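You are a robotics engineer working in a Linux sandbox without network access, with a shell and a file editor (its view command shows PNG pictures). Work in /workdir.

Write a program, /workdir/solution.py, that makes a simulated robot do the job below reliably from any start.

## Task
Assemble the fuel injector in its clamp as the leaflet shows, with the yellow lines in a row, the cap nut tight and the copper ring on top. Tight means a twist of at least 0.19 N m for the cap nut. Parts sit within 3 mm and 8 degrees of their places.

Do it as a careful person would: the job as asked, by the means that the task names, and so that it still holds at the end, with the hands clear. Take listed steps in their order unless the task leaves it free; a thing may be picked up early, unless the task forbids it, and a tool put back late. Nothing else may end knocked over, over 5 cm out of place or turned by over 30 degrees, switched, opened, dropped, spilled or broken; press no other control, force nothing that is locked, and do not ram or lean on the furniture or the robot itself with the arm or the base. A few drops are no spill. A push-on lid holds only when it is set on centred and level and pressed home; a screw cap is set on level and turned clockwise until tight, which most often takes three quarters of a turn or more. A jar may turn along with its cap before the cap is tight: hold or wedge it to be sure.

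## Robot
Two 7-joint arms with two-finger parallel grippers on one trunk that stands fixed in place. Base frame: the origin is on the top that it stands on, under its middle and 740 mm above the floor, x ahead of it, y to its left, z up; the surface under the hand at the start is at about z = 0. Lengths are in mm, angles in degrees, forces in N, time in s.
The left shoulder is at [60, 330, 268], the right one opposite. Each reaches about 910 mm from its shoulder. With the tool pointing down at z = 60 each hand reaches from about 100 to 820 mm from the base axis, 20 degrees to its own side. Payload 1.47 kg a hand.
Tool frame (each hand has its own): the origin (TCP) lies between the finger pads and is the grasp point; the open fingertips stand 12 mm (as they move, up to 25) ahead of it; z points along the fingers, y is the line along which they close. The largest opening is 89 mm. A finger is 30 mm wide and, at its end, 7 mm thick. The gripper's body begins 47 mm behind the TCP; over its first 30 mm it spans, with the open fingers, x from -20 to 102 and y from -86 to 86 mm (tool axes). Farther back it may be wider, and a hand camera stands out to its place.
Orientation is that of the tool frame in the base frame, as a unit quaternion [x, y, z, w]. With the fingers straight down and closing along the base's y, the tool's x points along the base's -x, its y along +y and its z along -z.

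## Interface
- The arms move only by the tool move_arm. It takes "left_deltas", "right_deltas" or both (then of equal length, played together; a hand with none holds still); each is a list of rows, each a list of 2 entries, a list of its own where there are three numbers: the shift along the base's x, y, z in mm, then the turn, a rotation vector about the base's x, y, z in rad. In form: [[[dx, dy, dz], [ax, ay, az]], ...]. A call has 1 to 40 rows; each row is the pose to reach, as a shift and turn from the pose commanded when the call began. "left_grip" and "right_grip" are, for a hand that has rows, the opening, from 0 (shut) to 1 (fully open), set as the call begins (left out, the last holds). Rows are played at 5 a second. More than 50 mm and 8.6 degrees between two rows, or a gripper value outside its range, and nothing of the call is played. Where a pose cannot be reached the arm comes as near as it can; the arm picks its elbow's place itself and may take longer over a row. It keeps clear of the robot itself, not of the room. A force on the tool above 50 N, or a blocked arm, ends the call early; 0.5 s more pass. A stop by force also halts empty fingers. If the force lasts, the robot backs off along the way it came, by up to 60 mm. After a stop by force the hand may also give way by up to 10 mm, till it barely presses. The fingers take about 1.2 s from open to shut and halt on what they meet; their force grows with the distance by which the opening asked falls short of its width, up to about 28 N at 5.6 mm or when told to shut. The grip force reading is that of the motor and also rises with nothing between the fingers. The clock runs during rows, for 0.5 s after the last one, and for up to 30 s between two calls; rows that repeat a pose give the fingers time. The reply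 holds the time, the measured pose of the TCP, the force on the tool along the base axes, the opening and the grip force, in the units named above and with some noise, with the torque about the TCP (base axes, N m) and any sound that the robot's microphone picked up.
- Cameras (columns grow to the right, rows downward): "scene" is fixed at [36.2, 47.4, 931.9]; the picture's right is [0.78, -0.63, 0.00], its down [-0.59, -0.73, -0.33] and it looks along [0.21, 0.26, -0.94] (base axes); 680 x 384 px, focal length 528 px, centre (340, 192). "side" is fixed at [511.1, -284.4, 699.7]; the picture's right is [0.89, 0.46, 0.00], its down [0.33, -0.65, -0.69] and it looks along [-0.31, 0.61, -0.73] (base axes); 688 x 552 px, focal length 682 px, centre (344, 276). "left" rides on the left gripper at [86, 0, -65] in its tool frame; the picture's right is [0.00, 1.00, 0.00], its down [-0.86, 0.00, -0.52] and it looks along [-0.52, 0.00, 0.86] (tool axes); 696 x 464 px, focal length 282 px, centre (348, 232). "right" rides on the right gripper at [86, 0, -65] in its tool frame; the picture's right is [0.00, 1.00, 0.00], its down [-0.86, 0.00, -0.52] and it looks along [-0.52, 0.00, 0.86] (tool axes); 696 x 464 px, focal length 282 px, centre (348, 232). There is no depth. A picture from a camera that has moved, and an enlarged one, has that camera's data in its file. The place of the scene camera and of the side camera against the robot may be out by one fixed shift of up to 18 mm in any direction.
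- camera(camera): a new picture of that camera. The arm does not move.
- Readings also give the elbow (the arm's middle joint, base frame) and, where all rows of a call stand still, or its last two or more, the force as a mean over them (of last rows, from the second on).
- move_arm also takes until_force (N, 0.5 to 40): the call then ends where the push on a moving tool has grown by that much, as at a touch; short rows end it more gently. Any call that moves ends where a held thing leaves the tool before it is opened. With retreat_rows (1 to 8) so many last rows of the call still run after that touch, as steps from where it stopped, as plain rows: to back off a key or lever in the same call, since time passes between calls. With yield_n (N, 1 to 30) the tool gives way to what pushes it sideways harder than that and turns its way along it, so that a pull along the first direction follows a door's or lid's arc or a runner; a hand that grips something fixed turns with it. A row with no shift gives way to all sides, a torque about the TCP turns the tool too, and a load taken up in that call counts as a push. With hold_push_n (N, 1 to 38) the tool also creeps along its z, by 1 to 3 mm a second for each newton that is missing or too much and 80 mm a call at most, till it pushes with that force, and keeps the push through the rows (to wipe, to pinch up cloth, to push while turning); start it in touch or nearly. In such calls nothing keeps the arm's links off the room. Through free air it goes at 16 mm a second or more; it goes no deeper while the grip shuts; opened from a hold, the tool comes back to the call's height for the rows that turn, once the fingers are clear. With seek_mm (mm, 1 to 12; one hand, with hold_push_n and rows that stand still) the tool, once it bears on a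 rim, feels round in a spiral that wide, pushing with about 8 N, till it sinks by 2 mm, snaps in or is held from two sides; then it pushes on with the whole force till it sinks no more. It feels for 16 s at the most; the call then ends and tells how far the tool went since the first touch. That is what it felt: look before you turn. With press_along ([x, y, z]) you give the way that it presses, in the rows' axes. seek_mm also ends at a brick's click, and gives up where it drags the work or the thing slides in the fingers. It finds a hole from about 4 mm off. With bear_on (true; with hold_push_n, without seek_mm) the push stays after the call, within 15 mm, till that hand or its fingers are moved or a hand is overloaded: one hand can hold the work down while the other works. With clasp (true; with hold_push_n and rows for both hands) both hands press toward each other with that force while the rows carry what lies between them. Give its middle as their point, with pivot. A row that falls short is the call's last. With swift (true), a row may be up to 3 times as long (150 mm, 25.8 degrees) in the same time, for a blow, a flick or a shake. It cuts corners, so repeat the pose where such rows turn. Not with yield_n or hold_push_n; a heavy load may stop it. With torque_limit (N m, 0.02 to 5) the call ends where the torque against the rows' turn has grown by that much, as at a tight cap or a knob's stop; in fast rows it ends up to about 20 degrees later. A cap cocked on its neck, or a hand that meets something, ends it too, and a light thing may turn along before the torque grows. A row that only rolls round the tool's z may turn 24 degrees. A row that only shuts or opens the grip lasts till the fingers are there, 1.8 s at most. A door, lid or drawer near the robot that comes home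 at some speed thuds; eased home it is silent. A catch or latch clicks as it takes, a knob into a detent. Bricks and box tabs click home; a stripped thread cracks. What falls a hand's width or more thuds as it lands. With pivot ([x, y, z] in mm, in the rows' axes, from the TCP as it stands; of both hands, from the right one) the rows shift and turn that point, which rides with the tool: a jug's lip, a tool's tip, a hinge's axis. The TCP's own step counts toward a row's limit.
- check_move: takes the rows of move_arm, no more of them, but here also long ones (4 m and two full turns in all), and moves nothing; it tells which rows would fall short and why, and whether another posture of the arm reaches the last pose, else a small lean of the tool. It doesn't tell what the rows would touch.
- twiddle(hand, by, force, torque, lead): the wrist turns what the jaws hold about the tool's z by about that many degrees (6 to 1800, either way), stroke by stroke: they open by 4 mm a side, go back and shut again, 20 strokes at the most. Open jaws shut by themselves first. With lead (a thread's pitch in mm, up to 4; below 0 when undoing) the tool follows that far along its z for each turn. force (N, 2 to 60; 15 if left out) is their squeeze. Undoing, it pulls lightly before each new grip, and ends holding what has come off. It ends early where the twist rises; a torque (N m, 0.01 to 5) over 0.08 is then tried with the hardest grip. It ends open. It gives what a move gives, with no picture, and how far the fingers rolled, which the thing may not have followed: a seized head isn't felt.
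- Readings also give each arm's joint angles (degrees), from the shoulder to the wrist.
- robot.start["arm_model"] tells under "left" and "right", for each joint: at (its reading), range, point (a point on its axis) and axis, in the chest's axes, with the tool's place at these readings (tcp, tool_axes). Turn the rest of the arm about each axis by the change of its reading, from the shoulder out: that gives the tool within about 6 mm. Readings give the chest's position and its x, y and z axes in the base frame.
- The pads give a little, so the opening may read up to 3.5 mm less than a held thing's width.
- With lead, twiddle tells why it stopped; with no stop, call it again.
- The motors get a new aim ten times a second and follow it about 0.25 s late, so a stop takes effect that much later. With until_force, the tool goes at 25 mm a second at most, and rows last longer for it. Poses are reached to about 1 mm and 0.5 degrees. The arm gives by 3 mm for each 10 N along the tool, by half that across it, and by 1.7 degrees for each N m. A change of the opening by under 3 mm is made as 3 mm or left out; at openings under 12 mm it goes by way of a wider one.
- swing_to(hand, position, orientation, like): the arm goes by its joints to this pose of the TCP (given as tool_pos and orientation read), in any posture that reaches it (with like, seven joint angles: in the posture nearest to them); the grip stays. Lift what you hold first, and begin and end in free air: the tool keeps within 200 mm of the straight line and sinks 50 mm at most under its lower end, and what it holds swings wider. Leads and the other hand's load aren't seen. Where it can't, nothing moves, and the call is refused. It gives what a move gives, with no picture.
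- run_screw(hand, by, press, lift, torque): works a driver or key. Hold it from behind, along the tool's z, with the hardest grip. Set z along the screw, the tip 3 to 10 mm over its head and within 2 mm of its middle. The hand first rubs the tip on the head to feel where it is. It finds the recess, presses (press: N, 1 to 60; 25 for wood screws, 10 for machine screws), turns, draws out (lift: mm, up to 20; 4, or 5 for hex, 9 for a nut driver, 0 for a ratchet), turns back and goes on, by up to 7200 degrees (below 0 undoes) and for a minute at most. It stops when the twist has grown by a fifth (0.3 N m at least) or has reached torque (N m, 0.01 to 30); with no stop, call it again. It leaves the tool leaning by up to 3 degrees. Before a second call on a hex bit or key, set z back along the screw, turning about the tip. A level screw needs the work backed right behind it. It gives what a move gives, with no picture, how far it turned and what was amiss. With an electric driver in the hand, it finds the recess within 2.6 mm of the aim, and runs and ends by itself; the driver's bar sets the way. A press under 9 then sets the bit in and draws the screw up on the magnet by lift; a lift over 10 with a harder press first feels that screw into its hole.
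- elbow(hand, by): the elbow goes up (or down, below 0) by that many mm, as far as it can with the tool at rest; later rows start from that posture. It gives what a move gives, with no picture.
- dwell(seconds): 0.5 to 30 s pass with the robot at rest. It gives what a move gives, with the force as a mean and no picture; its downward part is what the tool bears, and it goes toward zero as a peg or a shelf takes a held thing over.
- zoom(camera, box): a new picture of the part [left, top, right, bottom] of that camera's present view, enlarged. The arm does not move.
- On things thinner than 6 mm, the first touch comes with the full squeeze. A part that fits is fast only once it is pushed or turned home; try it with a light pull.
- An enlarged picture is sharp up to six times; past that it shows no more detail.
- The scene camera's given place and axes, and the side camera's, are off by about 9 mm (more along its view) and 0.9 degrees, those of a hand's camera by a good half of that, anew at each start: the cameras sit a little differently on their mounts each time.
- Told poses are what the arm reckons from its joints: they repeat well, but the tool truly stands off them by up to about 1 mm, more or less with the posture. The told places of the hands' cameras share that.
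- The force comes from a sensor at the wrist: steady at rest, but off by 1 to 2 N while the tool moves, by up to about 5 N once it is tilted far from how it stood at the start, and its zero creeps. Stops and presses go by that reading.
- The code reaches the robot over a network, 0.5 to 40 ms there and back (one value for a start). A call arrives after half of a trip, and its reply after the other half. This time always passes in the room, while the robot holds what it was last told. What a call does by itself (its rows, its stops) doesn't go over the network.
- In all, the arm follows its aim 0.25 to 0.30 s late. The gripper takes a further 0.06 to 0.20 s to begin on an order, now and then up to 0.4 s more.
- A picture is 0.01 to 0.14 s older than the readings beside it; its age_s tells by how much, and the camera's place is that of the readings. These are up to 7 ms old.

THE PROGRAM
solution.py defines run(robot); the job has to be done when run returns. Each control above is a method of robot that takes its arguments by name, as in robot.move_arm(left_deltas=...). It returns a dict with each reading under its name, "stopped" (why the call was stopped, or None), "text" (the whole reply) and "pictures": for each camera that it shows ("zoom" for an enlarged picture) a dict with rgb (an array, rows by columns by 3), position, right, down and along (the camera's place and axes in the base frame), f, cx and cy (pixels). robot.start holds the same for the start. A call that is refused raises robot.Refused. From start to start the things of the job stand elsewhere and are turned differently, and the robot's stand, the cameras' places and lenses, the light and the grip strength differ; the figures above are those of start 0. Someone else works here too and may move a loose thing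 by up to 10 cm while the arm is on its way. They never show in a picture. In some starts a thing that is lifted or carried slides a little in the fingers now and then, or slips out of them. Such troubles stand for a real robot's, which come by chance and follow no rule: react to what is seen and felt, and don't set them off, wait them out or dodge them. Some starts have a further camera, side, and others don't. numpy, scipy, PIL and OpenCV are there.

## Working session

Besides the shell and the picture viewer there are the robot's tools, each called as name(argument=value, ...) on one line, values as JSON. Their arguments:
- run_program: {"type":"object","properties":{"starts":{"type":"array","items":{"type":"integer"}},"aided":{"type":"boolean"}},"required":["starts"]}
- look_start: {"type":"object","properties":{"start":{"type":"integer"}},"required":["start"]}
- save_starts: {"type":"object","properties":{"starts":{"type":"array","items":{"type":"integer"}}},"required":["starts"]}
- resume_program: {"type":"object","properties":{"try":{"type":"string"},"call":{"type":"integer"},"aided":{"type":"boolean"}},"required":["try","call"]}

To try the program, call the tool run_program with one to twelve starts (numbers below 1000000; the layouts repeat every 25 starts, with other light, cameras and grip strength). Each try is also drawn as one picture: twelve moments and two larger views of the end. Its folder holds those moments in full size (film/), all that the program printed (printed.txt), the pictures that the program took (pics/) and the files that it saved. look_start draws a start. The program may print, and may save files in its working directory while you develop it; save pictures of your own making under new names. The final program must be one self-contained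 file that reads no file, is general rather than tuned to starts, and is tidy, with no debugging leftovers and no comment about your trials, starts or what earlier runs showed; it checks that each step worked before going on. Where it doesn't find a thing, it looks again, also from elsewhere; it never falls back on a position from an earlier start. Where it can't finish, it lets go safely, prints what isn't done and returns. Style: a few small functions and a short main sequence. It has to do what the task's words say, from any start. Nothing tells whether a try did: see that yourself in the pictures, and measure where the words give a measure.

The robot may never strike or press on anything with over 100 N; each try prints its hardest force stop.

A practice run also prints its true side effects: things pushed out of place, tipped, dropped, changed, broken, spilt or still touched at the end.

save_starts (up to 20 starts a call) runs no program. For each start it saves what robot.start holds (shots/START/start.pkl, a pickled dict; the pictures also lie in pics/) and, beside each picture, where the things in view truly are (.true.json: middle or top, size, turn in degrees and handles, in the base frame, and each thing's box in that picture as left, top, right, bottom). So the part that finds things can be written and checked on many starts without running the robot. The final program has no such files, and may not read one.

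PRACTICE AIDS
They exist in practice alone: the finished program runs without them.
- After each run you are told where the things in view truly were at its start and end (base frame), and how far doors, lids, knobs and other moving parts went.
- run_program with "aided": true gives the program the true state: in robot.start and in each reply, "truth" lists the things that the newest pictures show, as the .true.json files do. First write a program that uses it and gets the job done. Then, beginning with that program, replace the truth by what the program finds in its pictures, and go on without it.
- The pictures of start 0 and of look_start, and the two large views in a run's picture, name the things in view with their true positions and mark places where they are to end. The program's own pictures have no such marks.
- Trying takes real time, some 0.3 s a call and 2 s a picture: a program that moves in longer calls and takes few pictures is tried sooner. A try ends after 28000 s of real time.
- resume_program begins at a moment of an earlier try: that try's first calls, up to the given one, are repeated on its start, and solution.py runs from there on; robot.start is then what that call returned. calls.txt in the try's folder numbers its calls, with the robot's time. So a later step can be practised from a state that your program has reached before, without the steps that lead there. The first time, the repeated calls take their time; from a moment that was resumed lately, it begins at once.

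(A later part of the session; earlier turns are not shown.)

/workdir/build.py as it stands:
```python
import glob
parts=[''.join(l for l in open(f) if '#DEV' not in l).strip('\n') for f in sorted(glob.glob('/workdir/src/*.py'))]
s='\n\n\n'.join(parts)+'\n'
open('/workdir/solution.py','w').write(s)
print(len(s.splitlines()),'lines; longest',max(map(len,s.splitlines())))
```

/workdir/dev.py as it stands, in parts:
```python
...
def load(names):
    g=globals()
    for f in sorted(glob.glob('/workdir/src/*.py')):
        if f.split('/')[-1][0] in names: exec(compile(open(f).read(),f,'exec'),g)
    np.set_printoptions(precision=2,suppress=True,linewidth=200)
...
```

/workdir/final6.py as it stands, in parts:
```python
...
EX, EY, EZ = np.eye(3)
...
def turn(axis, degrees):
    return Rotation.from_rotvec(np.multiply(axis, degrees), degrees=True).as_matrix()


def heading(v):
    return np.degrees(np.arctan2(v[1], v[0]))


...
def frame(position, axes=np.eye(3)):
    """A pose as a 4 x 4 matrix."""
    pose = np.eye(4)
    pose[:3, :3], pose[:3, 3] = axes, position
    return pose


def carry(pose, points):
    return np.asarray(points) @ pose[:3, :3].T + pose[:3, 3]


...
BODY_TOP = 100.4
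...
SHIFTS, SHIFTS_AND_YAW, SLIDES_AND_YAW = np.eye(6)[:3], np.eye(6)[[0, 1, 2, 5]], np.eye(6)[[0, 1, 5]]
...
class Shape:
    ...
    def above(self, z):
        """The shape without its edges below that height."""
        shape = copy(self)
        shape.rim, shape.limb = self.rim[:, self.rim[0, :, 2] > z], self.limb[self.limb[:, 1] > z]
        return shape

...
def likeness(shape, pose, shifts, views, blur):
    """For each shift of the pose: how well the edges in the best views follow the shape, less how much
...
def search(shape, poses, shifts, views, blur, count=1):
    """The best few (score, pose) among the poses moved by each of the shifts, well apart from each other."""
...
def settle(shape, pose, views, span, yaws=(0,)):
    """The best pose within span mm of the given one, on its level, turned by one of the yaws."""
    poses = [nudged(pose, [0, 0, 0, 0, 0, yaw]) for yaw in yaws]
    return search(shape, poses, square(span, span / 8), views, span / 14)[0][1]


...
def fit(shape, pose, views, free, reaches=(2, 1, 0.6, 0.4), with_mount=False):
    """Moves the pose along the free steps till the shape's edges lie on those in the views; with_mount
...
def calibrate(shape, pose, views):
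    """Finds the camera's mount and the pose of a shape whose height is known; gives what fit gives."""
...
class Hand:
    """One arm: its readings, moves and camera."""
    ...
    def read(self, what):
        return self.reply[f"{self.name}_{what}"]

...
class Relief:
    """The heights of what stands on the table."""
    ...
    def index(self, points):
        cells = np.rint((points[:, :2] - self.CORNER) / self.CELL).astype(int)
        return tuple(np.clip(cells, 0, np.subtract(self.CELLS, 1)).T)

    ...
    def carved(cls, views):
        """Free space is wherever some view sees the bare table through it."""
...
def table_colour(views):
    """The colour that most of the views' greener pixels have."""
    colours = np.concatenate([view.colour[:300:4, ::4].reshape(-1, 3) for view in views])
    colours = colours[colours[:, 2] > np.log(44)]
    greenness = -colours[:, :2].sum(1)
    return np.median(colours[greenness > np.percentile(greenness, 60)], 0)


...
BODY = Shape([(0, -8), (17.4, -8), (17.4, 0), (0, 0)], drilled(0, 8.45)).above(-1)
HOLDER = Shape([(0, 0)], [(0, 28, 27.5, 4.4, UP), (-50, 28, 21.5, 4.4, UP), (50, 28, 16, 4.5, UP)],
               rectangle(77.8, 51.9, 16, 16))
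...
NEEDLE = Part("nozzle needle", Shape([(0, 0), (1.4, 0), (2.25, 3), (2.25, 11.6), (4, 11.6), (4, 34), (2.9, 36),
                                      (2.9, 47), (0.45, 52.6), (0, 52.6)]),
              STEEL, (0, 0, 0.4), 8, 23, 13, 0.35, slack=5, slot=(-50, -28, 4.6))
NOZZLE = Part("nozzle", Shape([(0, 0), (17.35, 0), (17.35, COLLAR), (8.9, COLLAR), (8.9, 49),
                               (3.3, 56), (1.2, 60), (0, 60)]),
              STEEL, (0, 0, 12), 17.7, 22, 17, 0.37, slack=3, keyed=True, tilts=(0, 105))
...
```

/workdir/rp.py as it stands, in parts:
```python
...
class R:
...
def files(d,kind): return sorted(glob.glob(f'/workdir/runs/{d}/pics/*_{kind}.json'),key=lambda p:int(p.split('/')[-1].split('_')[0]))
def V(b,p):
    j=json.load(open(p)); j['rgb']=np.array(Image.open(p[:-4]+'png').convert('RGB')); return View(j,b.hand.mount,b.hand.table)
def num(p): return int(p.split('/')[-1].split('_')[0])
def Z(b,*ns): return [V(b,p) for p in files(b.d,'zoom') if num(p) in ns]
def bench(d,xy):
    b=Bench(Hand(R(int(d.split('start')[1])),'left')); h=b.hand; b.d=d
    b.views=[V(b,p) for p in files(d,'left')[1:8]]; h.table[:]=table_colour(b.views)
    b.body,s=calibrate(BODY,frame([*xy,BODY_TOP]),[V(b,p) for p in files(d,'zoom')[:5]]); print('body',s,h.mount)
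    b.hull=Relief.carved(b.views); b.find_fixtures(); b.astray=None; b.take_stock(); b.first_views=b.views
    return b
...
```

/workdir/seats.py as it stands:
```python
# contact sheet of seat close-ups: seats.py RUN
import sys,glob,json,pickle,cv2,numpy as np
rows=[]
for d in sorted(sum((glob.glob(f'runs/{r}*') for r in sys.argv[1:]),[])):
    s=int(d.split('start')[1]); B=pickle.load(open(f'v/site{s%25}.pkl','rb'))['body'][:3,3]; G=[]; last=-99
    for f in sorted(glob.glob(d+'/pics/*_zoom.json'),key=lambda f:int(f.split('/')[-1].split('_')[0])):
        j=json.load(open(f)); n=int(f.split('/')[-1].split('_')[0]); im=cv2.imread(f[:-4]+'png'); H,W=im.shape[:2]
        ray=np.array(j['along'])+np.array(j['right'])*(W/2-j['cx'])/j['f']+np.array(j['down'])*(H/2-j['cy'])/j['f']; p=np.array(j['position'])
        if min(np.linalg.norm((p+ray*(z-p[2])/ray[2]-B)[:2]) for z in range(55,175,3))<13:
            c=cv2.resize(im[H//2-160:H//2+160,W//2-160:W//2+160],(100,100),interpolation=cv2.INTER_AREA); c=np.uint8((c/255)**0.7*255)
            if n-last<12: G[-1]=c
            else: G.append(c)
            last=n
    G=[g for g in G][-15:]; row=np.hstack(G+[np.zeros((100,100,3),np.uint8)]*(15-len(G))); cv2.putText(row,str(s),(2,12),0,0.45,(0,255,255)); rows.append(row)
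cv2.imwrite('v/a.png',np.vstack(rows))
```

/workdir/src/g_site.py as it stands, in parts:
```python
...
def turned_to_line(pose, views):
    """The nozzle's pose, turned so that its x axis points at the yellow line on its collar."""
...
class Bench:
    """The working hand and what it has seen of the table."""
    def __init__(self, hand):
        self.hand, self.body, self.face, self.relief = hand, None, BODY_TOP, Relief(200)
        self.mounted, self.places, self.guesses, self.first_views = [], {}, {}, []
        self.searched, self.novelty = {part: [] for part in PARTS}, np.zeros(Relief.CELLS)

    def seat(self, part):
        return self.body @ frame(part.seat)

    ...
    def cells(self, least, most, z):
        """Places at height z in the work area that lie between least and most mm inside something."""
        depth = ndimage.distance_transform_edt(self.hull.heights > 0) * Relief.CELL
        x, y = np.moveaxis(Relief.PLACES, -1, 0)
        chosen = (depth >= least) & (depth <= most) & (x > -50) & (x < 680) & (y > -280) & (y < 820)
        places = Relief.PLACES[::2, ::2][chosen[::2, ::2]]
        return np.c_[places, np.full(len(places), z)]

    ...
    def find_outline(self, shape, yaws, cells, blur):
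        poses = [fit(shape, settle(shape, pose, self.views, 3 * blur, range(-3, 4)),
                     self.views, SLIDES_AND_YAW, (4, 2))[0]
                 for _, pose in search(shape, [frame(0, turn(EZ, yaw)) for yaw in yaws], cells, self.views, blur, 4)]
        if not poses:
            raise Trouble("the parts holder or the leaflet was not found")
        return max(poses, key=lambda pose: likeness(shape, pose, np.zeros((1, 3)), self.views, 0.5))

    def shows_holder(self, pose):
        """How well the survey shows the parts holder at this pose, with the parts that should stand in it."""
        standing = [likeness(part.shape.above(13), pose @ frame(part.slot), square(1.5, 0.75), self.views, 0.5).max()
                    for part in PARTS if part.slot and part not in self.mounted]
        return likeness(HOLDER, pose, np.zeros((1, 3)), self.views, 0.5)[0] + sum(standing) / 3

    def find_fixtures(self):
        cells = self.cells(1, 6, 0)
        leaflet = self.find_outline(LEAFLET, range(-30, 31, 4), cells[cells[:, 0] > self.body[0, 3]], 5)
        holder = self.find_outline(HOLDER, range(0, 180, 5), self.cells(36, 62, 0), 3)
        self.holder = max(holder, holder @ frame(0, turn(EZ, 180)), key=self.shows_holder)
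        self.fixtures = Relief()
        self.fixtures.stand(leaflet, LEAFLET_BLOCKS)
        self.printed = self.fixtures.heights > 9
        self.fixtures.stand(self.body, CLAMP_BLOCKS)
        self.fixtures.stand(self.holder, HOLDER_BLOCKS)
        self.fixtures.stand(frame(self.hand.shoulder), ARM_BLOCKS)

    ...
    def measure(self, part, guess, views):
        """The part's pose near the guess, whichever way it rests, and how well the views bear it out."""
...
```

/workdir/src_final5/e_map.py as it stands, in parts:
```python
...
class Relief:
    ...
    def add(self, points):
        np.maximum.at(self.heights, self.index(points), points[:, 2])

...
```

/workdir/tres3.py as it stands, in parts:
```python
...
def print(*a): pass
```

```bash
cd /workdir && cat > e87.py <<'E'
from rp import *
b=bench('075_start6005',(173,403))
ims=[]
for ns in ((427,431),(535,539),(658,662)):
    v=Z(b,*ns); pose,s=b.measure(NOZZLE,frame([155,279,0]),v); p=turned_to_line(pose,v); print(ns,p[:3,3].round(1),round(heading(p[:3,0]),1),round(s,2))
for ns in ((418,422),(502,506),(625,630)):
    v=Z(b,*ns); seat=b.seat(NEEDLE); pose,s=fit(NEEDLE.shape.above(13),seat,v,np.eye(6)[:5],(1.5,0.8,0.5,0.4)); print('needle',ns,carry(pose-seat,2*NEEDLE.shape.middle).round(1),round(s,2))
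for n in (418,422,427,431,449,502,535,539,565,658,662,684):
    im=cv2.imread(f'runs/075_start6005/pics/{n}_zoom.png'); H,W=im.shape[:2]
    c=cv2.resize(im[H//2-230:H//2+230,W//2-230:W//2+230],(300,300),interpolation=cv2.INTER_AREA); c=np.uint8((c/255)**0.7*255); cv2.putText(c,str(n),(4,16),0,0.6,(0,255,255)); ims.append(c)
cv2.imwrite('v/a.png',np.vstack([np.hstack(ims[i:i+4]) for i in range(0,len(ims),4)]))
E
python e87.py; cat src/h_grasp.py | sed -n 1,125p
```

```text
body 0.9503558573241458 [  4.57  -2.58 -13.51  -0.41   0.12  -0.21]
(427, 431) [155.1 278.2   0. ] -177.0 0.97
(535, 539) [154.4 277.9   0. ] 180.0 0.97
(658, 662) [153.1 277.7   0. ] -178.0 0.99
needle (418, 422) [ 0.5 -0.   0.4] 0.57
needle (502, 506) [0.4 0.1 0.9] 0.56
needle (625, 630) [0.9 0.3 1. ] 0.52
TURNS = [frame(0, turn(EZ, yaw)) for yaw in range(0, 360, 15)]


@dataclass
class Grasp:
    cost: float
    width: float
    opening: float
    pick: np.ndarray  # the tool where it takes the part
    held: np.ndarray  # the part in the tool's axes
    goal: np.ndarray  # the part where it is let go

    def tool(self, pose):
        """The tool's pose with the part at this one."""
        return pose @ np.linalg.inv(self.held)


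def holds(part, upward):
    """Ways for the pads to lie on a part whose axis points up (1), level (0) or down (-1): each a cost,
    the width between the pads and the tool's pose in the part's axes."""
    free, way_up = (1.5, part.shape.flip) if upward < 0 else (part.free, np.eye(4))
    line = np.outer(np.arange(max(free, 0) + 0.25, part.shape.height, 0.5), EZ)
    line = line[np.abs(part.shape.depth(carry(way_up, line)) - part.width / 2) < 0.6]
    leans = [lean for lean in range(-126, 127, 9) if (abs(lean) < 50 if upward else abs(lean) > 40)]
    asides = [sign * aside for sign in (1, -1) for aside in (2.2, 3.4, 6, 10, 15, 20, 24)]
    for lean, aside, higher in product(leans, asides, (0, 0.13, 0.27)):
        axes = tool_axes(0, lean)
        lowest = axes @ [-15 if lean > 0 else 15, 0, FINGERTIP]
        hold = frame([aside, 0, free + higher * len(line)] - lowest, axes)
        x, _, z = carry(np.linalg.inv(hold), line).T
        touched = np.hypot(np.maximum(np.abs(x) - 11, 0), np.maximum(np.abs(z - 6) - 15, 0)) < 4
        share = touched.sum() / min(len(line), 56)
        if share > 0.4:
            looseness = 60 * max(0, 1 - share) + 0.4 * abs(x[touched].mean()) + 9 / abs(aside)
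            yield looseness + 0.3 * abs(lean) + 20 * higher, part.width, way_up @ hold
    if not upward:
        spans = [(part.shape.height, min(12, part.shape.radius - 1.2))] + [(COLLAR, -10.5)] * (part is NOZZLE)
        for (length, deep), aside, rolled, spun in product(spans, (0, 6, -6, 11, -11), (0, 5, 10), TURNS[::12]):
            endwise = frame(0, turn(EZ, rolled)) @ frame([aside, fingertip(length) - deep, length / 2], turn(EX, 90))
            yield 10 + 30 * (part is not NUT) + 2 * abs(aside), length, endwise @ spun


def awkwardness(hand, relief, pose, opening, finger_room=None):
    """A cost for how near the hand is to the things around it and to the ends of its reach. The fingers
    count only if the least room for them is given."""
    points, (spin, _, roll) = hand_points(opening), hand.polar(pose)[3:]
    placed, in_finger = carry(pose, points), points[:, 2] > -34
    cost = 4 * hand.cramped(pose, points) + 25 * hand.folded(pose) + (spin / 45) ** 2 + 0.4 * abs(roll)
    wrist_out = np.hypot(*(carry(pose, -WRIST * EZ) - hand.shoulder)[:2])
    cost += 0.2 * (1 + pose[2, 2]) * max(0, 250 - wrist_out) + 6 * hand.tried[hand.stance(pose)]
    for hand_room, room, weight in ((6, finger_room, 1000), (8, 4, 30), (12, 8, 10), (18, 14, 4)):
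        cost += weight * (relief.rise(placed[~in_finger], hand_room) > -4
                          or finger_room is not None and relief.rise(placed[in_finger], room) > -0.2)
    return cost


def grasps(bench, part, goals):
    """The ways to take the part where it rests and to bring it to one of the (cost, pose) goals, the best first."""
    hand, relief, pose = bench.hand, bench.chart(without=part), bench.places[part]
    upward, waiting = round(pose[2, 2]), []
    ends = [pose, pose @ part.shape.flip][:1 + part.shape.reversible]
    for least, width, hold in sorted(holds(part, upward), key=lambda item: item[0]):
        while waiting and waiting[-1].cost < least:
            yield waiting.pop()

        @cache
        def endings(turned):
            found = []
            for cost, goal in goals:
                place = goal @ TURNS[turned] @ hold
                if abs(place[2, 1]) < 0.55 and place[2, 2] < 0.6:
                    fall = max(0, 1 - carry(place, hand_points(width))[:, 2].min())
                    place = raised(place, fall)
                    if place[2, 2] < -0.6 or relief.rise(carry(place, hand_points(width + 4)), 2) < 0:
                        cost += 8 * fall + awkwardness(hand, relief, place, width + 8)
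                        found.append((cost, raised(goal, fall)))
            return found

        for end, (turned, grip), (gap, doubt) in product(ends, enumerate(TURNS @ hold), ((12, 0), (7, 8))):
            pick, turned = end @ grip, turned * (part.keyed and upward > 0)
            if pick[2, 2] < -0.55 and abs(pick[2, 1]) < 0.55:
                cost = least + doubt + awkwardness(hand, relief, pick, width + gap, 0 if part.slot else 2)
                held = np.linalg.inv(TURNS[turned] @ hold)
                waiting += [Grasp(cost + more, width, width + gap, pick, held, goal)
                            for more, goal in (endings(turned) if cost < 200 else []) if more < 200]
        waiting.sort(key=lambda grasp: -grasp.cost)
    yield from reversed(waiting)


def plan(bench, part, goals):
    """The best grasp whose two ends the arm can reach, or None."""
    hand, unreachable = bench.hand, set()
    hand.grip(part.width + 12)
    for grasp in grasps(bench, part, goals):
        ends = {hand.stance(pose): pose for pose in (grasp.pick, grasp.tool(grasp.goal))}
        if unreachable.isdisjoint(ends) and len(unreachable) < 80:
            unreachable |= {stance for stance, pose in ends.items() if not bench.can_reach(pose)}
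            if unreachable.isdisjoint(ends):
                hand.tried.update(ends.keys())
                return grasp


def hindrance(hand, relief, solid, shift):
    """A cost for what a part meets if it is shifted so, and for what is then beside it."""
    cost = sum(np.clip(relief.widened(margin)[relief.index(solid + t * shift)] - solid[:, 2], 0, 6).mean() / t
               for t, margin in ((0.2, 0), (0.5, 4), (1, 10), (1, 20)))
    return cost + (110 / np.hypot(*(solid.mean(0) + shift - hand.shoulder)[:2])) ** 2


def drags(bench, part):
    """(tool pose, shift) by which a corner of the shut fingers, set on the part, draws it clear; the best first."""
    hand, relief, place = bench.hand, bench.chart(without=part), bench.places[part]
    solid, ways = carry(place, part.shape.solid), np.array(TURNS)[:, :3, 0]
    outward = unit((solid.mean(0) - hand.shoulder) * [1, 1, 0])
    if part is NOZZLE and abs(place[2, 2]) < 0.5:
        ways = np.outer((1, -1), unit(place[:3, 2] * [1, 1, 0]))  # across its axis it only rolls a little
    shift = min(28 * ways, key=lambda shift: hindrance(hand, relief, solid, shift))
    tops = solid[solid[:, 2] > solid[:, 2].max() - 1.5]
    rear, tops = tops.mean(0) - 0.3 * part.shape.radius * unit(shift), 0.75 * tops + 0.25 * tops.mean(0)
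    top = min(tops, key=lambda top: np.linalg.norm(top - rear) - 2 * min(110, (top - hand.shoulder) @ outward))
    poses = [frame(top, tool_axes(side, lean, roll)) @ frame([13 * np.sign(lean), 0, -FINGERTIP])
             for side, lean, roll in product(range(0, 360, 20), (15, -15, 35, -35, 55, -55), (0, 25, -25, 45, -45))]
    costs = [sum(awkwardness(hand, relief, frame(t * shift) @ pose, 0, 2) for t in (0, 1)) for pose in poses]
    return [(poses[i], shift) for i in np.argsort(costs)[:50] if costs[i] < 500]
```

View /workdir/v/a.png

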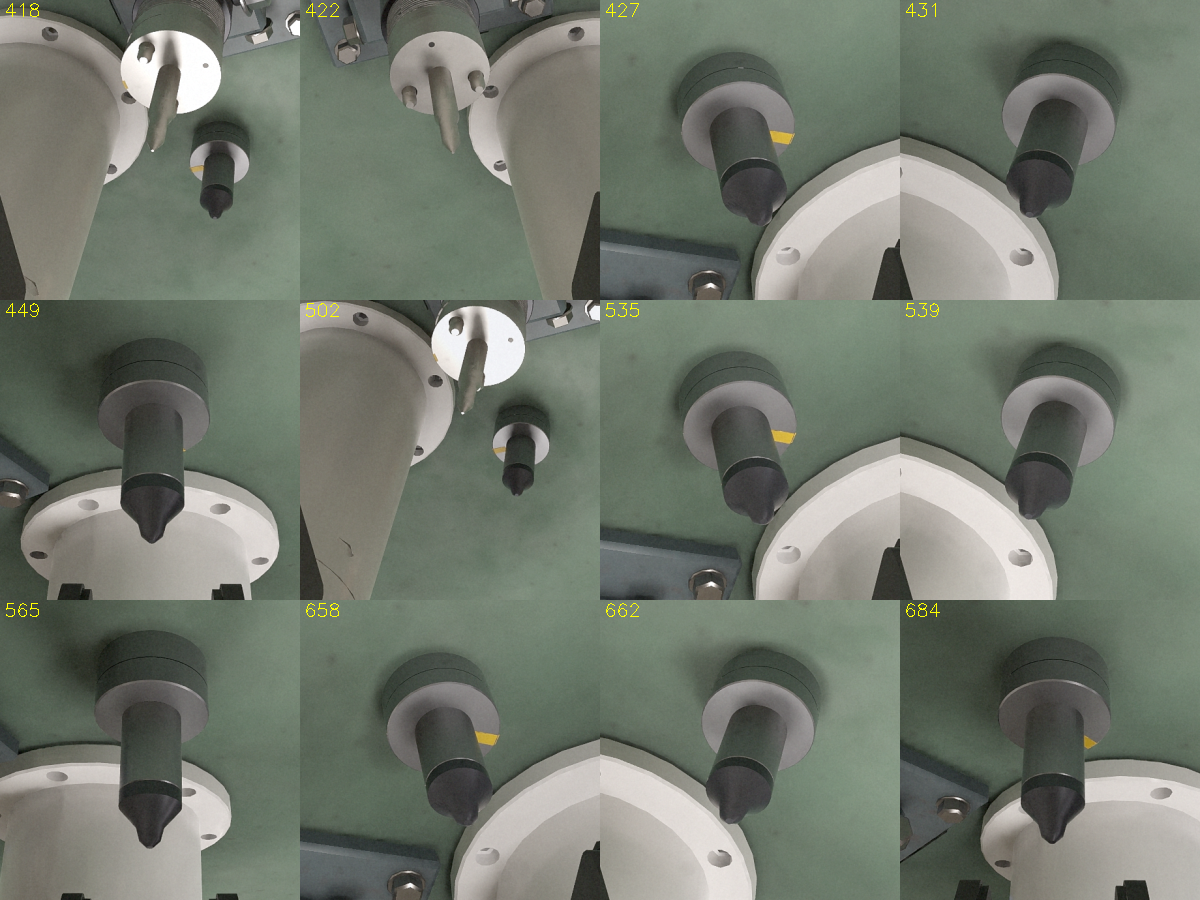

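```bash
cd /workdir && python - <<'E'
import pickle
s=pickle.load(open('/workdir/v/site8.pkl','rb')); print({k:(type(v).__name__) for k,v in s.items()}); print(list(s['places'].keys()) if isinstance(s['places'],dict) else len(s['places']))
E
cat > e86.py <<'E'
# holder direction margin in saved unaided surveys (first and later ones)
import sys
from rp import *
for d in sys.argv[1:]:
    s=int(d.split('start')[1])%25
    site=pickle.load(open(f'v/site{s}.pkl','rb'))
    b=Bench(Hand(R(s),'left')); h=b.hand; b.d=d; F=files(d,'left')[1:]
    b.views=[V(b,p) for p in F[:7]]; h.table[:]=table_colour(b.views)
    b.body,sh=calibrate(BODY,frame(site['body'][:3,3]),[V(b,p) for p in files(d,'zoom')[:5]])
    N=site['places'][6][:2,3]; out=[]
    for i in sorted({0,len(F)//7-1}):
        b.views=[V(b,p) for p in F[7*i:7*i+7]]; b.hull=Relief.carved(b.views)
        holder=b.find_outline(HOLDER, range(0, 180, 5), b.cells(36, 62, 0), 3)
        good,bad=sorted((holder,holder@frame(0,turn(EZ,180))),key=lambda p:np.linalg.norm(carry(p,NEEDLE.slot)[:2]-N))
        out.append('%.2f e%.1f'%(b.shows_holder(good)-b.shows_holder(bad),np.linalg.norm(carry(good,NEEDLE.slot)[:2]-N)))
    print(d[-4:],*out,end=' | ',flush=True)
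E
timeout 100 python e86.py 076_start6024
```

```text
{'R': 'dict', 'places': 'list', 'fixtures': 'ndarray', 'unknown': 'ndarray', 'body': 'ndarray', 'mount': 'ndarray', 'T': 'dict'}
10
6024 0.12 e1.6 0.19 e1.7 | 
```

```bash
cd /workdir && ./par e86.py $(ls -d runs/07[056]* runs/069* runs/067* runs/061* runs/051* runs/04[56]* | sed 's/runs\///') | cut -c1-3000
```

```text
Still running in the background as job /tmp/bash_jobs.1000/e4ceff2ecfb1 (pid 16047).
```

```bash
cat /tmp/bash_jobs.1000/e4ceff2ecfb1/stdout
```

```text
1003 0.15 e1.3 | 1007 0.21 e0.6 0.08 e0.5 | 1017 0.17 e0.4 | 1010 0.31 e2.1 0.11 e2.0 | 1022 0.16 e0.8 0.03 e0.6 | 1024 0.21 e2.0 0.08 e1.9 | 2002 0.13 e2.1 | 2006 0.21 e0.6 0.02 e0.7 | 2013 0.28 e0.6 0.07 e0.6 | 3014 0.18 e1.8 0.10 e1.7 | 3016 0.15 e0.4 0.03 e0.5 | 3019 0.11 e1.0 0.02 e2.0 | 4000 0.17 e1.9 0.06 e1.7 | 4013 0.30 e0.6 0.10 e0.4 | 4021 0.21 e0.7 | 5001 0.12 e0.9 | 5008 0.10 e1.2 | 5016 0.19 e1.4 | 5002 0.10 e0.5 | 5009 0.19 e0.8 0.20 e1.0 | 5019 0.20 e2.3 0.03 e2.7 | 6001 0.15 e0.2 0.02 e0.3 | 6005 0.16 e1.5 0.02 e1.8 | 6010 0.19 e1.8 0.12 e1.8 | 6000 0.27 e1.3 | 6008 0.13 e0.9 | 6019 0.20 e1.0 | 1001 0.18 e0.5 | 1005 0.13 e1.9 0.07 e2.1 | 1008 0.18 e1.9 | 1009 0.16 e0.5 0.01 e0.7 | 1011 0.32 e3.6 | 1023 0.22 e0.3 0.23 e0.2 | 2000 0.21 e0.8 0.05 e1.4 | 2004 0.27 e1.1 0.09 e1.0 | 2012 0.33 e1.6 0.02 e1.7 | 2024 0.21 e1.3 | 3015 0.38 e0.6 0.09 e0.4 | 3018 0.18 e2.5 0.09 e2.7 | 3020 0.20 e1.1 | 4005 0.14 e1.4 0.01 e1.3 | 4019 0.20 e1.1 0.04 e1.1 | 4024 0.19 e1.3 | 5003 0.15 e0.5 0.08 e0.6 | 5011 0.33 e0.6 | 5022 0.22 e0.6 | 5007 0.24 e0.8 | 5014 0.20 e0.6 | 5023 0.19 e0.3 -0.01 e231.4 | 6003 0.19 e1.4 | 6007 0.16 e1.0 | 6016 0.17 e1.0 0.17 e1.1 | 6004 0.24 e0.5 | 6013 0.34 e0.4 0.12 e0.5 | 6024 0.12 e1.6 0.19 e1.7 | 
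```

```bash
cd /workdir && cat > e88.py <<'E'
from rp import *
d='070_start5023'; s=23
site=pickle.load(open(f'v/site{s}.pkl','rb'))
b=Bench(Hand(R(s),'left')); h=b.hand; b.d=d; F=files(d,'left')[1:]; print(len(F),[num(p) for p in F])
b.views=[V(b,p) for p in F[:7]]; h.table[:]=table_colour(b.views)
b.body,sh=calibrate(BODY,frame(site['body'][:3,3]),[V(b,p) for p in files(d,'zoom')[:5]])
for i in range(len(F)//7):
    b.views=[V(b,p) for p in F[7*i:7*i+7]]; b.hull=Relief.carved(b.views); cells=b.cells(36,62,0)
    for sc,pose in search(HOLDER,[frame(0,turn(EZ,y)) for y in range(0,180,5)],cells,b.views,3,4):
        out=[]
        for ways in ((0,),(0,180)):
            p=fit(HOLDER,settle(HOLDER,pose,b.views,9,np.add.outer(ways,range(-3,4)).flat),b.views,SLIDES_AND_YAW,(4,2))[0]
            out+=[p[:2,3].round(),round(heading(p[:3,0])),round(likeness(HOLDER,p,np.zeros((1,3)),b.views,0.5)[0],2)]
        print(i,len(cells),round(sc,2),pose[:2,3].round(),*out)
E
python e88.py; cat src/e_map.py | sed -n 1,62p
```

```text
21 [7, 13, 17, 20, 24, 27, 31, 155, 161, 164, 167, 170, 174, 177, 528, 534, 537, 540, 543, 546, 549]
0 2724 0.29 [228. 470.] [228. 467.] 93 0.41 [228. 467.] -87 0.44
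0 2724 0.15 [228. 450.] [229. 454.] 93 0.16 [229. 444.] -87 0.17
0 2724 0.15 [272. 314.] [272. 318.] 98 0.16 [272. 318.] 98 0.16
0 2724 0.15 [496. 278.] [495. 278.] 97 0.13 [495. 273.] -82 0.16
1 2713 0.29 [228. 470.] [228. 467.] 93 0.4 [228. 467.] -87 0.44
1 2713 0.16 [272. 314.] [271. 322.] 99 0.17 [271. 322.] 99 0.17
1 2713 0.15 [276. 290.] [276. 288.] 98 0.15 [276. 288.] 98 0.15
1 2713 0.15 [232. 450.] [229. 452.] 93 0.17 [229. 444.] -87 0.17
2 2520 0.15 [476. 370.] [481. 364.] 98 0.11 [481. 364.] 98 0.11
2 2520 0.15 [496. 278.] [494. 278.] 98 0.12 [495. 274.] -83 0.15
2 2520 0.14 [456. 526.] [457. 527.] 98 0.12 [457. 527.] 98 0.12
2 2520 0.14 [452. 550.] [457. 552.] 98 0.1 [455. 551.] -80 0.14
def fingertip(width):
    """How far the fingertips stand ahead of the TCP at that opening."""
    return min(FINGERTIP, 33 - 0.2 * width)


@cache
def hand_points(width):
    """Points that fill the gripper, its camera and the wrist (tool axes), at that opening."""
    half, tip = width / 2, fingertip(width)
    blocks = [(-15, 15, half, half + 7, -14, tip, 6), (-9, 9, half + 7, half + 15, -35, tip - 8, 8),
              (-15, 15, half + 7, half + 52, -70, -35, 12), (-22, 30, 0, 52, -130, -47, 14),
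              (-57, -35, 0, 25, -120, -78, 14), (30, 108, 0, 14, -100, -55, 14), (-40, 40, 0, 28, -290, -110, 30),
              (-25, 25, 45, 45, -290, -140, 30)]
    points = np.concatenate([lattice((x0, x1, step), (y0, y1, step), (z0, z1, step))
                             for x0, x1, y0, y1, z0, z1, step in blocks])
    return np.concatenate([points, points * [1, -1, 1]])


class Relief:
    """The heights of what stands on the table."""
    CELL, CORNER, CELLS = 2.0, np.array([-300.0, -450.0]), (600, 720)
    PLACES = np.moveaxis(np.indices(CELLS), 0, -1) * CELL + CORNER

    def __init__(self, heights=0):
        self.heights, self.grown = np.full(self.CELLS, heights, np.float32), {}

    def index(self, points):
        cells = np.rint((points[:, :2] - self.CORNER) / self.CELL).astype(int)
        return tuple(np.clip(cells, 0, np.subtract(self.CELLS, 1)).T)

    @classmethod
    def laid_flat(cls, view, image, z):
        """The view's image as it falls on the cells at height z."""
        cell = np.array([[0, cls.CELL, cls.CORNER[0]], [cls.CELL, 0, cls.CORNER[1]], [0, 0, z], [0, 0, 1]])
        ahead = (np.dstack([cls.PLACES, np.full(cls.CELLS, z)]) - view.pose[:3, 3]) @ view.pose[:3, 2] > 0
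        return ahead * cv2.warpPerspective(image, view.matrix() @ cell, cls.CELLS[::-1],
                                           flags=cv2.INTER_NEAREST | cv2.WARP_INVERSE_MAP)

    @classmethod
    def carved(cls, views):
        """Free space is wherever some view sees the bare table through it."""
        masks = [cv2.morphologyEx(view.bare, cv2.MORPH_OPEN, np.ones((5, 5))) for view in views]
        solid, heights = np.ones(cls.CELLS, bool), np.zeros(cls.CELLS, np.float32)
        for z in range(4, 100, 8):
            for view, mask in zip(views, masks):
                solid &= cls.laid_flat(view, mask, z) == 0
            heights[solid] = z + 4
        heights += solid * np.minimum(1.4 * cls.CELL * ndimage.distance_transform_edt(solid), 170)
        heights[(cls(heights).off_table() > 50) & (cls.PLACES[..., 1] > 650)] = 1000  # the wall
        return cls(heights)

    def off_table(self):
        """How far each cell is outside the outline of the bare table."""
        bare = ndimage.minimum_filter(self.heights == 0, 15).astype(np.uint8)
        table = cv2.fillConvexPoly(bare, cv2.convexHull(cv2.findNonZero(bare)), 1)
        return ndimage.distance_transform_edt(table == 0) * self.CELL

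    def stand(self, pose, blocks):
        """Adds blocks with rounded corners, given in the pose's axes."""
        places = (self.PLACES - pose[:2, 3]) @ pose[:2, :2]
        for x, y, half_x, half_y, radius, top in blocks:
            covered = (np.maximum(np.abs(places - [x, y]) - [half_x, half_y], 0) ** 2).sum(-1) <= radius ** 2
```

```bash
cd /workdir && cat > e88.py <<'E'
from rp import *
d='070_start5023'; s=23
site=pickle.load(open(f'v/site{s}.pkl','rb'))
b=Bench(Hand(R(s),'left')); h=b.hand; b.d=d; F=files(d,'left')[1:]
b.views=[V(b,p) for p in F[:7]]; h.table[:]=table_colour(b.views)
b.body,sh=calibrate(BODY,frame(site['body'][:3,3]),[V(b,p) for p in files(d,'zoom')[:5]]); ims=[]
for i in (1,2):
    b.views=[V(b,p) for p in F[7*i:7*i+7]]; h.table[:]=table_colour(b.views); print(h.table.round(3).tolist()); b.hull=Relief.carved(b.views)
    depth=ndimage.distance_transform_edt(b.hull.heights>0)*2; print(depth[b.hull.index(np.array([[228,467.]]))])
    ims.append(np.uint8(np.clip(b.hull.heights*2.5,0,255))[130:450,280:600])
    b.find_fixtures(); print(b.holder[:2,3])
cv2.imwrite('v/a.png',np.hstack(ims))
E
python e88.py
```

```text
[-0.189, -0.186, 4.497]
[52.]
[227.92 467.42]
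[-0.189, -0.186, 4.518]
[28.]
[457.39 526.52]
```

View /workdir/v/a.png

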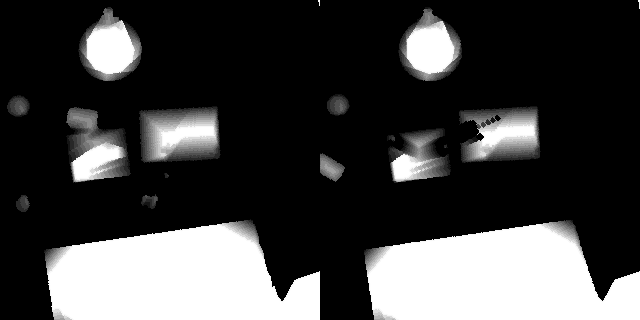

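```bash
cd /workdir && python - <<'E'
p='src/g_site.py'; s=open(p).read()
s=s.replace('''        self.holder = max(holder, holder @ frame(0, turn(EZ, 180)), key=self.shows_holder)
''','''        poses = holder, holder @ frame(0, turn(EZ, 180)), self.holder
        self.holder = max((pose for pose in poses if pose is not None), key=self.shows_holder)
''')
s=s.replace('''        self.hand, self.body, self.face, self.relief = hand, None, BODY_TOP, Relief(200)
''','''        self.hand, self.body, self.holder, self.face, self.relief = hand, None, None, BODY_TOP, Relief(200)
''')
open(p,'w').write(s)
E
python e88.py && python build.py && cp solution.py final7.py && diff final6.py final7.py | grep -c '^[<>]'
```

```text
[-0.189, -0.186, 4.497]
[52.]
[227.92 467.42]
[-0.189, -0.186, 4.518]
[28.]
[227.92 467.42]
1541 lines; longest 120
16
```

run_program(starts=[7002,7006,7009,7011,7012,7024])

```text
start 7002: the program ran to its end; ended at 643 s after 432 calls; force stops 0; side effects: none; picture: runs/077_start7002/film.png
truly, at the start (base frame, mm): spacer sleeve middle [331.0, 503.0, 7.0], turned 90.0 degrees; spring middle [232.0, 384.0, 16.0], turned 73.0 degrees; thrust piece middle [193.0, 140.0, 10.0], turned -82.0 degrees; dowel pin middle [356.0, 346.0, 19.0], turned -100.0 degrees; dowel pin middle [348.0, 297.0, 19.0], turned -100.0 degrees; stop disc middle [400.0, 67.0, 6.0], turned 54.0 degrees; nozzle needle middle [364.0, 395.0, 31.0], turned -100.0 degrees; nozzle middle [434.0, 141.0, 30.0], turned -60.0 degrees; copper ring middle [135.0, 58.0, 18.0], turned -55.0 degrees; cap nut middle [151.0, -79.0, 22.0], turned -110.0 degrees; parts holder middle [384.0, 341.0, 14.0], turned -100.0 degrees; injector leaflet middle [574.0, 178.0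, 133.0], turned -90.0 degrees; valve bonnet middle [339.0, -222.0, 23.0], turned -91.0 degrees
truly, at the end (base frame, mm): spacer sleeve middle [328.0, 188.0, 51.0], turned 41.0 degrees; spring middle [327.0, 189.0, 73.0], turned 32.0 degrees; thrust piece middle [328.0, 189.0, 90.0], turned -60.0 degrees; dowel pin middle [323.0, 200.0, 105.0], turned -100.0 degrees; dowel pin middle [323.0, 176.0, 105.0], turned -101.0 degrees; stop disc middle [327.0, 188.0, 106.0], turned -92.0 degrees; nozzle needle middle [327.0, 188.0, 127.0], turned -146.0 degrees; nozzle middle [327.0, 188.0, 142.0], turned -90.0 degrees; copper ring middle [327.0, 188.0, 144.0], turned -25.0 degrees; cap nut middle [327.0, 188.0, 112.0], turned -135.0 degrees; injector leaflet middle [574.0, 178.0, 133.0], turned -90.0 degrees; parts holder middle [384.0, 341.0, 14.0], turned -100.0 degrees; new disc middle [326.0, -357.0, 37.0], turned -91.0 degrees; ring peg middle [135.0, 58.0, 11.0], turned -55.0 degrees; valve bonnet middle [339.0, -222.0, 23.0], turned -91.0 degrees; corroded disc middle [448.0, -264.0, 37.0], turned -91.0 degrees
The injector is assembled and its cap nut is tight.

start 7006: the program ran to its end; ended at 1082 s after 707 calls; force stops 0; side effects: none; picture: runs/077_start7006/film.png
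truly, at the start (base frame, mm): spacer sleeve middle [244.0, 161.0, 7.0], turned 31.0 degrees; spring middle [414.0, 65.0, 16.0], turned 9.0 degrees; thrust piece middle [338.0, 451.0, 10.0], turned 170.0 degrees; dowel pin middle [384.0, 354.0, 19.0], turned -104.0 degrees; dowel pin middle [372.0, 305.0, 19.0], turned -104.0 degrees; stop disc middle [289.0, 37.0, 6.0], turned -31.0 degrees; nozzle needle middle [396.0, 402.0, 31.0], turned -104.0 degrees; nozzle middle [175.0, 299.0, 30.0], turned 112.0 degrees; copper ring middle [113.0, 22.0, 18.0], turned -97.0 degrees; cap nut middle [439.0, 199.0, 22.0], turned -6.0 degrees; injector leaflet middle [595.0, 225.0, 133.0], turned -96.0 degrees; parts holder middle [411.0, 347.0, 14.0], turned -104.0 degrees; ring peg middle [113.0, 22.0, 11.0], turned -97.0 degrees; valve bonnet middle [265.0, -244.0, 23.0], turned -99.0 degrees
truly, at the end (base frame, mm): spacer sleeve middle [310.0, 163.0, 51.0], turned -177.0 degrees; spring middle [309.0, 164.0, 73.0], turned -18.0 degrees; thrust piece middle [310.0, 163.0, 90.0], turned 114.0 degrees; stop disc middle [309.0, 163.0, 106.0], turned -99.0 degrees; nozzle needle middle [309.0, 163.0, 127.0], turned -159.0 degrees; nozzle middle [309.0, 164.0, 142.0], turned -98.0 degrees; copper ring middle [309.0, 164.0, 144.0], turned -108.0 degrees; cap nut middle [309.0, 164.0, 112.0], turned 1.0 degrees; new disc middle [233.0, -376.0, 37.0], turned -99.0 degrees; parts holder middle [411.0, 347.0, 14.0], turned -104.0 degrees; injector leaflet middle [595.0, 225.0, 133.0], turned -96.0 degrees; corroded disc middle [367.0, -301.0, 37.0], turned -99.0 degrees; ring peg middle [113.0, 22.0, 11.0], turned -97.0 degrees; valve leaflet middle [486.0, -594.0, 133.0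], turned -99.0 degrees; valve bonnet middle [265.0, -244.0, 23.0], turned -99.0 degrees
The stop disc: it would not go in.
The nozzle: it slipped out of the fingers.
The injector is assembled and its cap nut is tight.

start 7009: the program ran to its end; ended at 709 s after 504 calls; force stops 0; side effects: none; picture: runs/077_start7009/film.png
truly, at the start (base frame, mm): spacer sleeve middle [351.0, 423.0, 23.0], turned -97.0 degrees; spring middle [395.0, 352.0, 16.0], turned 79.0 degrees; thrust piece middle [239.0, 329.0, 10.0], turned 114.0 degrees; dowel pin middle [302.0, 457.0, 19.0], turned -78.0 degrees; dowel pin middle [313.0, 408.0, 19.0], turned -78.0 degrees; stop disc middle [130.0, 147.0, 6.0], turned -94.0 degrees; nozzle needle middle [291.0, 506.0, 31.0], turned -78.0 degrees; nozzle middle [276.0, 89.0, 30.0], turned 147.0 degrees; copper ring middle [109.0, 74.0, 18.0], turned -97.0 degrees; cap nut middle [210.0, 180.0, 22.0], turned 18.0 degrees; parts holder middle [330.0, 463.0, 14.0], turned -78.0 degrees; injector leaflet middle [556.0, 320.0, 133.0], turned -86.0 degrees; valve bonnet middle [327.0, -166.0, 23.0], turned -86.0 degrees; corroded disc middle [439.0, -197.0, 37.0], turned -86.0 degrees; ring peg middle [109.0, 74.0, 11.0], turned -97.0 degrees
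truly, at the end (base frame, mm): spacer sleeve middle [275.0, 242.0, 51.0], turned -120.0 degrees; spring middle [276.0, 241.0, 73.0], turned 40.0 degrees; thrust piece middle [275.0, 241.0, 90.0], turned 32.0 degrees; dowel pin middle [272.0, 229.0, 105.0], turned -89.0 degrees; stop disc middle [275.0, 241.0, 106.0], turned -85.0 degrees; nozzle needle middle [275.0, 241.0, 127.0], turned -132.0 degrees; nozzle middle [275.0, 241.0, 142.0], turned -84.0 degrees; copper ring middle [276.0, 241.0, 144.0], turned -34.0 degrees; cap nut middle [275.0, 241.0, 112.0], turned 128.0 degrees; injector leaflet middle [556.0, 320.0, 133.0], turned -86.0 degrees; new disc middle [327.0, -301.0, 37.0], turned -86.0 degrees; parts holder middle [330.0, 463.0, 14.0], turned -78.0 degrees; ring peg middle [109.0, 74.0, 11.0], turned -97.0 degrees; corroded disc middle [439.0, -197.0, 37.0], turned -86.0 degrees; valve leaflet middle [623.0, -454.0, 133.0], turned -86.0 degrees; valve bonnet middle [327.0, -166.0, 23.0], turned -86.0 degrees
The injector is assembled and its cap nut is tight.

start 7011: the program ran to its end; ended at 855 s after 575 calls; force stops 0; side effects: none; picture: runs/077_start7011/film.png
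truly, at the start (base frame, mm): spacer sleeve middle [312.0, 250.0, 17.0], turned 70.0 degrees; spring middle [322.0, 355.0, 16.0], turned -29.0 degrees; thrust piece middle [186.0, 300.0, 10.0], turned 111.0 degrees; dowel pin middle [416.0, 493.0, 19.0], turned -101.0 degrees; dowel pin middle [406.0, 444.0, 19.0], turned -101.0 degrees; stop disc middle [291.0, 4.0, 6.0], turned 34.0 degrees; nozzle needle middle [426.0, 542.0, 31.0], turned -101.0 degrees; nozzle middle [380.0, 143.0, 30.0], turned 104.0 degrees; copper ring middle [185.0, 178.0, 18.0], turned -105.0 degrees; cap nut middle [436.0, -46.0, 22.0], turned -34.0 degrees; valve bonnet middle [292.0, -129.0, 23.0], turned -103.0 degrees; corroded disc middle [390.0, -193.0, 37.0], turned -103.0 degrees; injector leaflet middle [598.0, 247.0, 133.0], turned -105.0 degrees; parts holder middle [443.0, 488.0, 14.0], turned -101.0 degrees; ring peg middle [185.0, 178.0, 11.0], turned -105.0 degrees; new disc middle [252.0, -259.0, 37.0], turned -103.0 degrees
truly, at the end (base frame, mm): spacer sleeve middle [365.0, 274.0, 51.0], turned -115.0 degrees; spring middle [364.0, 274.0, 73.0], turned -153.0 degrees; thrust piece middle [364.0, 275.0, 90.0], turned 136.0 degrees; stop disc middle [364.0, 274.0, 106.0], turned -104.0 degrees; nozzle needle middle [363.0, 274.0, 127.0], turned -145.0 degrees; nozzle middle [364.0, 274.0, 142.0], turned -105.0 degrees; copper ring middle [364.0, 274.0, 144.0], turned -72.0 degrees; cap nut middle [364.0, 275.0, 112.0], turned 159.0 degrees; injector leaflet middle [598.0, 247.0, 133.0], turned -105.0 degrees; valve leaflet middle [490.0, -493.0, 133.0], turned -103.0 degrees; ring peg middle [185.0, 178.0, 11.0], turned -105.0 degrees; parts holder middle [443.0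, 488.0, 14.0], turned -101.0 degrees; new disc middle [252.0, -259.0, 37.0], turned -103.0 degrees; corroded disc middle [390.0, -193.0, 37.0], turned -103.0 degrees; valve bonnet middle [292.0, -129.0, 23.0], turned -103.0 degrees; scrap tray middle [177.0, -631.0, 15.0], turned -103.0 degrees
The cap nut: it would not go in.
The injector is assembled and its cap nut is tight.

start 7012: the program ran to its end; ended at 659 s after 449 calls; force stops 0; side effects: none; picture: runs/077_start7012/film.png
truly, at the start (base frame, mm): spacer sleeve middle [367.0, 394.0, 7.0], turned 70.0 degrees; spring middle [385.0, 221.0, 16.0], turned 122.0 degrees; thrust piece middle [165.0, 197.0, 10.0], turned -102.0 degrees; stop disc middle [420.0, 274.0, 6.0], turned 117.0 degrees; nozzle needle middle [181.0, 396.0, 31.0], turned -75.0 degrees; nozzle middle [455.0, 126.0, 30.0], turned 166.0 degrees; copper ring middle [362.0, -25.0, 18.0], turned -122.0 degrees; cap nut middle [194.0, 17.0, 22.0], turned -162.0 degrees; injector leaflet middle [605.0, 166.0, 133.0], turned -86.0 degrees; ring peg middle [362.0, -25.0, 11.0], turned -122.0 degrees; valve bonnet middle [369.0, -188.0, 23.0], turned -85.0 degrees; corroded disc middle [482.0, -219.0, 37.0], turned -85.0 degrees; parts holder middle [221.0, 355.0, 14.0], turned -75.0 degrees
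truly, at the end (base frame, mm): spacer sleeve middle [315.0, 218.0, 51.0], turned 28.0 degrees; spring middle [316.0, 219.0, 73.0], turned 122.0 degrees; thrust piece middle [315.0, 219.0, 90.0], turned -77.0 degrees; dowel pin middle [310.0, 230.0, 105.0], turned -87.0 degrees; dowel pin middle [312.0, 206.0, 105.0], turned -70.0 degrees; stop disc middle [316.0, 218.0, 106.0], turned -85.0 degrees; nozzle needle middle [315.0, 219.0, 127.0], turned -130.0 degrees; nozzle middle [316.0, 219.0, 142.0], turned -84.0 degrees; copper ring middle [315.0, 219.0, 144.0], turned -100.0 degrees; cap nut middle [315.0, 219.0, 112.0], turned -114.0 degrees; parts holder middle [221.0, 355.0, 14.0], turned -75.0 degrees; new disc middle [370.0, -324.0, 37.0], turned -85.0 degrees; injector leaflet middle [605.0, 166.0, 133.0], turned -86.0 degrees; ring peg middle [362.0, -25.0, 11.0], turned -121.0 degrees; valve bonnet middle [369.0, -188.0, 23.0], turned -85.0 degrees; corroded disc middle [482.0, -219.0, 37.0], turned -85.0 degrees
The injector is assembled and its cap nut is tight.

start 7024: the program ran to its end; ended at 795 s after 572 calls; force stops 0; side effects: none; picture: runs/077_start7024/film.png
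truly, at the start (base frame, mm): spacer sleeve middle [414.0, 276.0, 7.0], turned -1.0 degrees; spring middle [343.0, 432.0, 16.0], turned 37.0 degrees; thrust piece middle [389.0, 442.0, 10.0], turned -45.0 degrees; dowel pin middle [218.0, 501.0, 19.0], turned -78.0 degrees; dowel pin middle [228.0, 452.0, 19.0], turned -78.0 degrees; stop disc middle [160.0, 301.0, 6.0], turned 139.0 degrees; nozzle needle middle [208.0, 550.0, 31.0], turned -78.0 degrees; nozzle middle [161.0, 414.0, 30.0], turned 118.0 degrees; copper ring middle [372.0, 184.0, 18.0], turned -72.0 degrees; cap nut middle [136.0, 212.0, 22.0], turned 9.0 degrees; valve bonnet middle [360.0, -65.0, 23.0], turned -82.0 degrees; ring peg middle [372.0, 184.0, 11.0], turned -72.0 degrees; corroded disc middle [475.0, -89.0, 37.0], turned -82.0 degrees; new disc middle [370.0, -200.0, 37.0], turned -82.0 degrees; parts holder middle [246.0, 506.0, 14.0], turned -78.0 degrees; injector leaflet middle [530.0, 384.0, 133.0], turned -81.0 degrees
truly, at the end (base frame, mm): spacer sleeve middle [282.0, 337.0, 51.0], turned 20.0 degrees; spring middle [283.0, 338.0, 73.0], turned 34.0 degrees; thrust piece middle [282.0, 338.0, 90.0], turned 8.0 degrees; stop disc middle [282.0, 338.0, 106.0], turned -81.0 degrees; nozzle needle middle [282.0, 338.0, 127.0], turned -131.0 degrees; nozzle middle [282.0, 338.0, 142.0], turned -81.0 degrees; copper ring middle [282.0, 338.0, 144.0], turned -36.0 degrees; cap nut middle [282.0, 338.0, 112.0], turned 31.0 degrees; injector leaflet middle [530.0, 384.0, 133.0], turned -81.0 degrees; parts holder middle [246.0, 506.0, 14.0], turned -78.0 degrees; ring peg middle [372.0, 184.0, 11.0], turned -72.0 degrees; new disc middle [370.0, -200.0, 37.0], turned -82.0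 degrees; scrap tray middle [434.0, -575.0, 15.0], turned -82.0 degrees
The injector is assembled and its cap nut is tight.
```

```bash
cd /workdir; python seats.py 077
```

```text
(no output)
```

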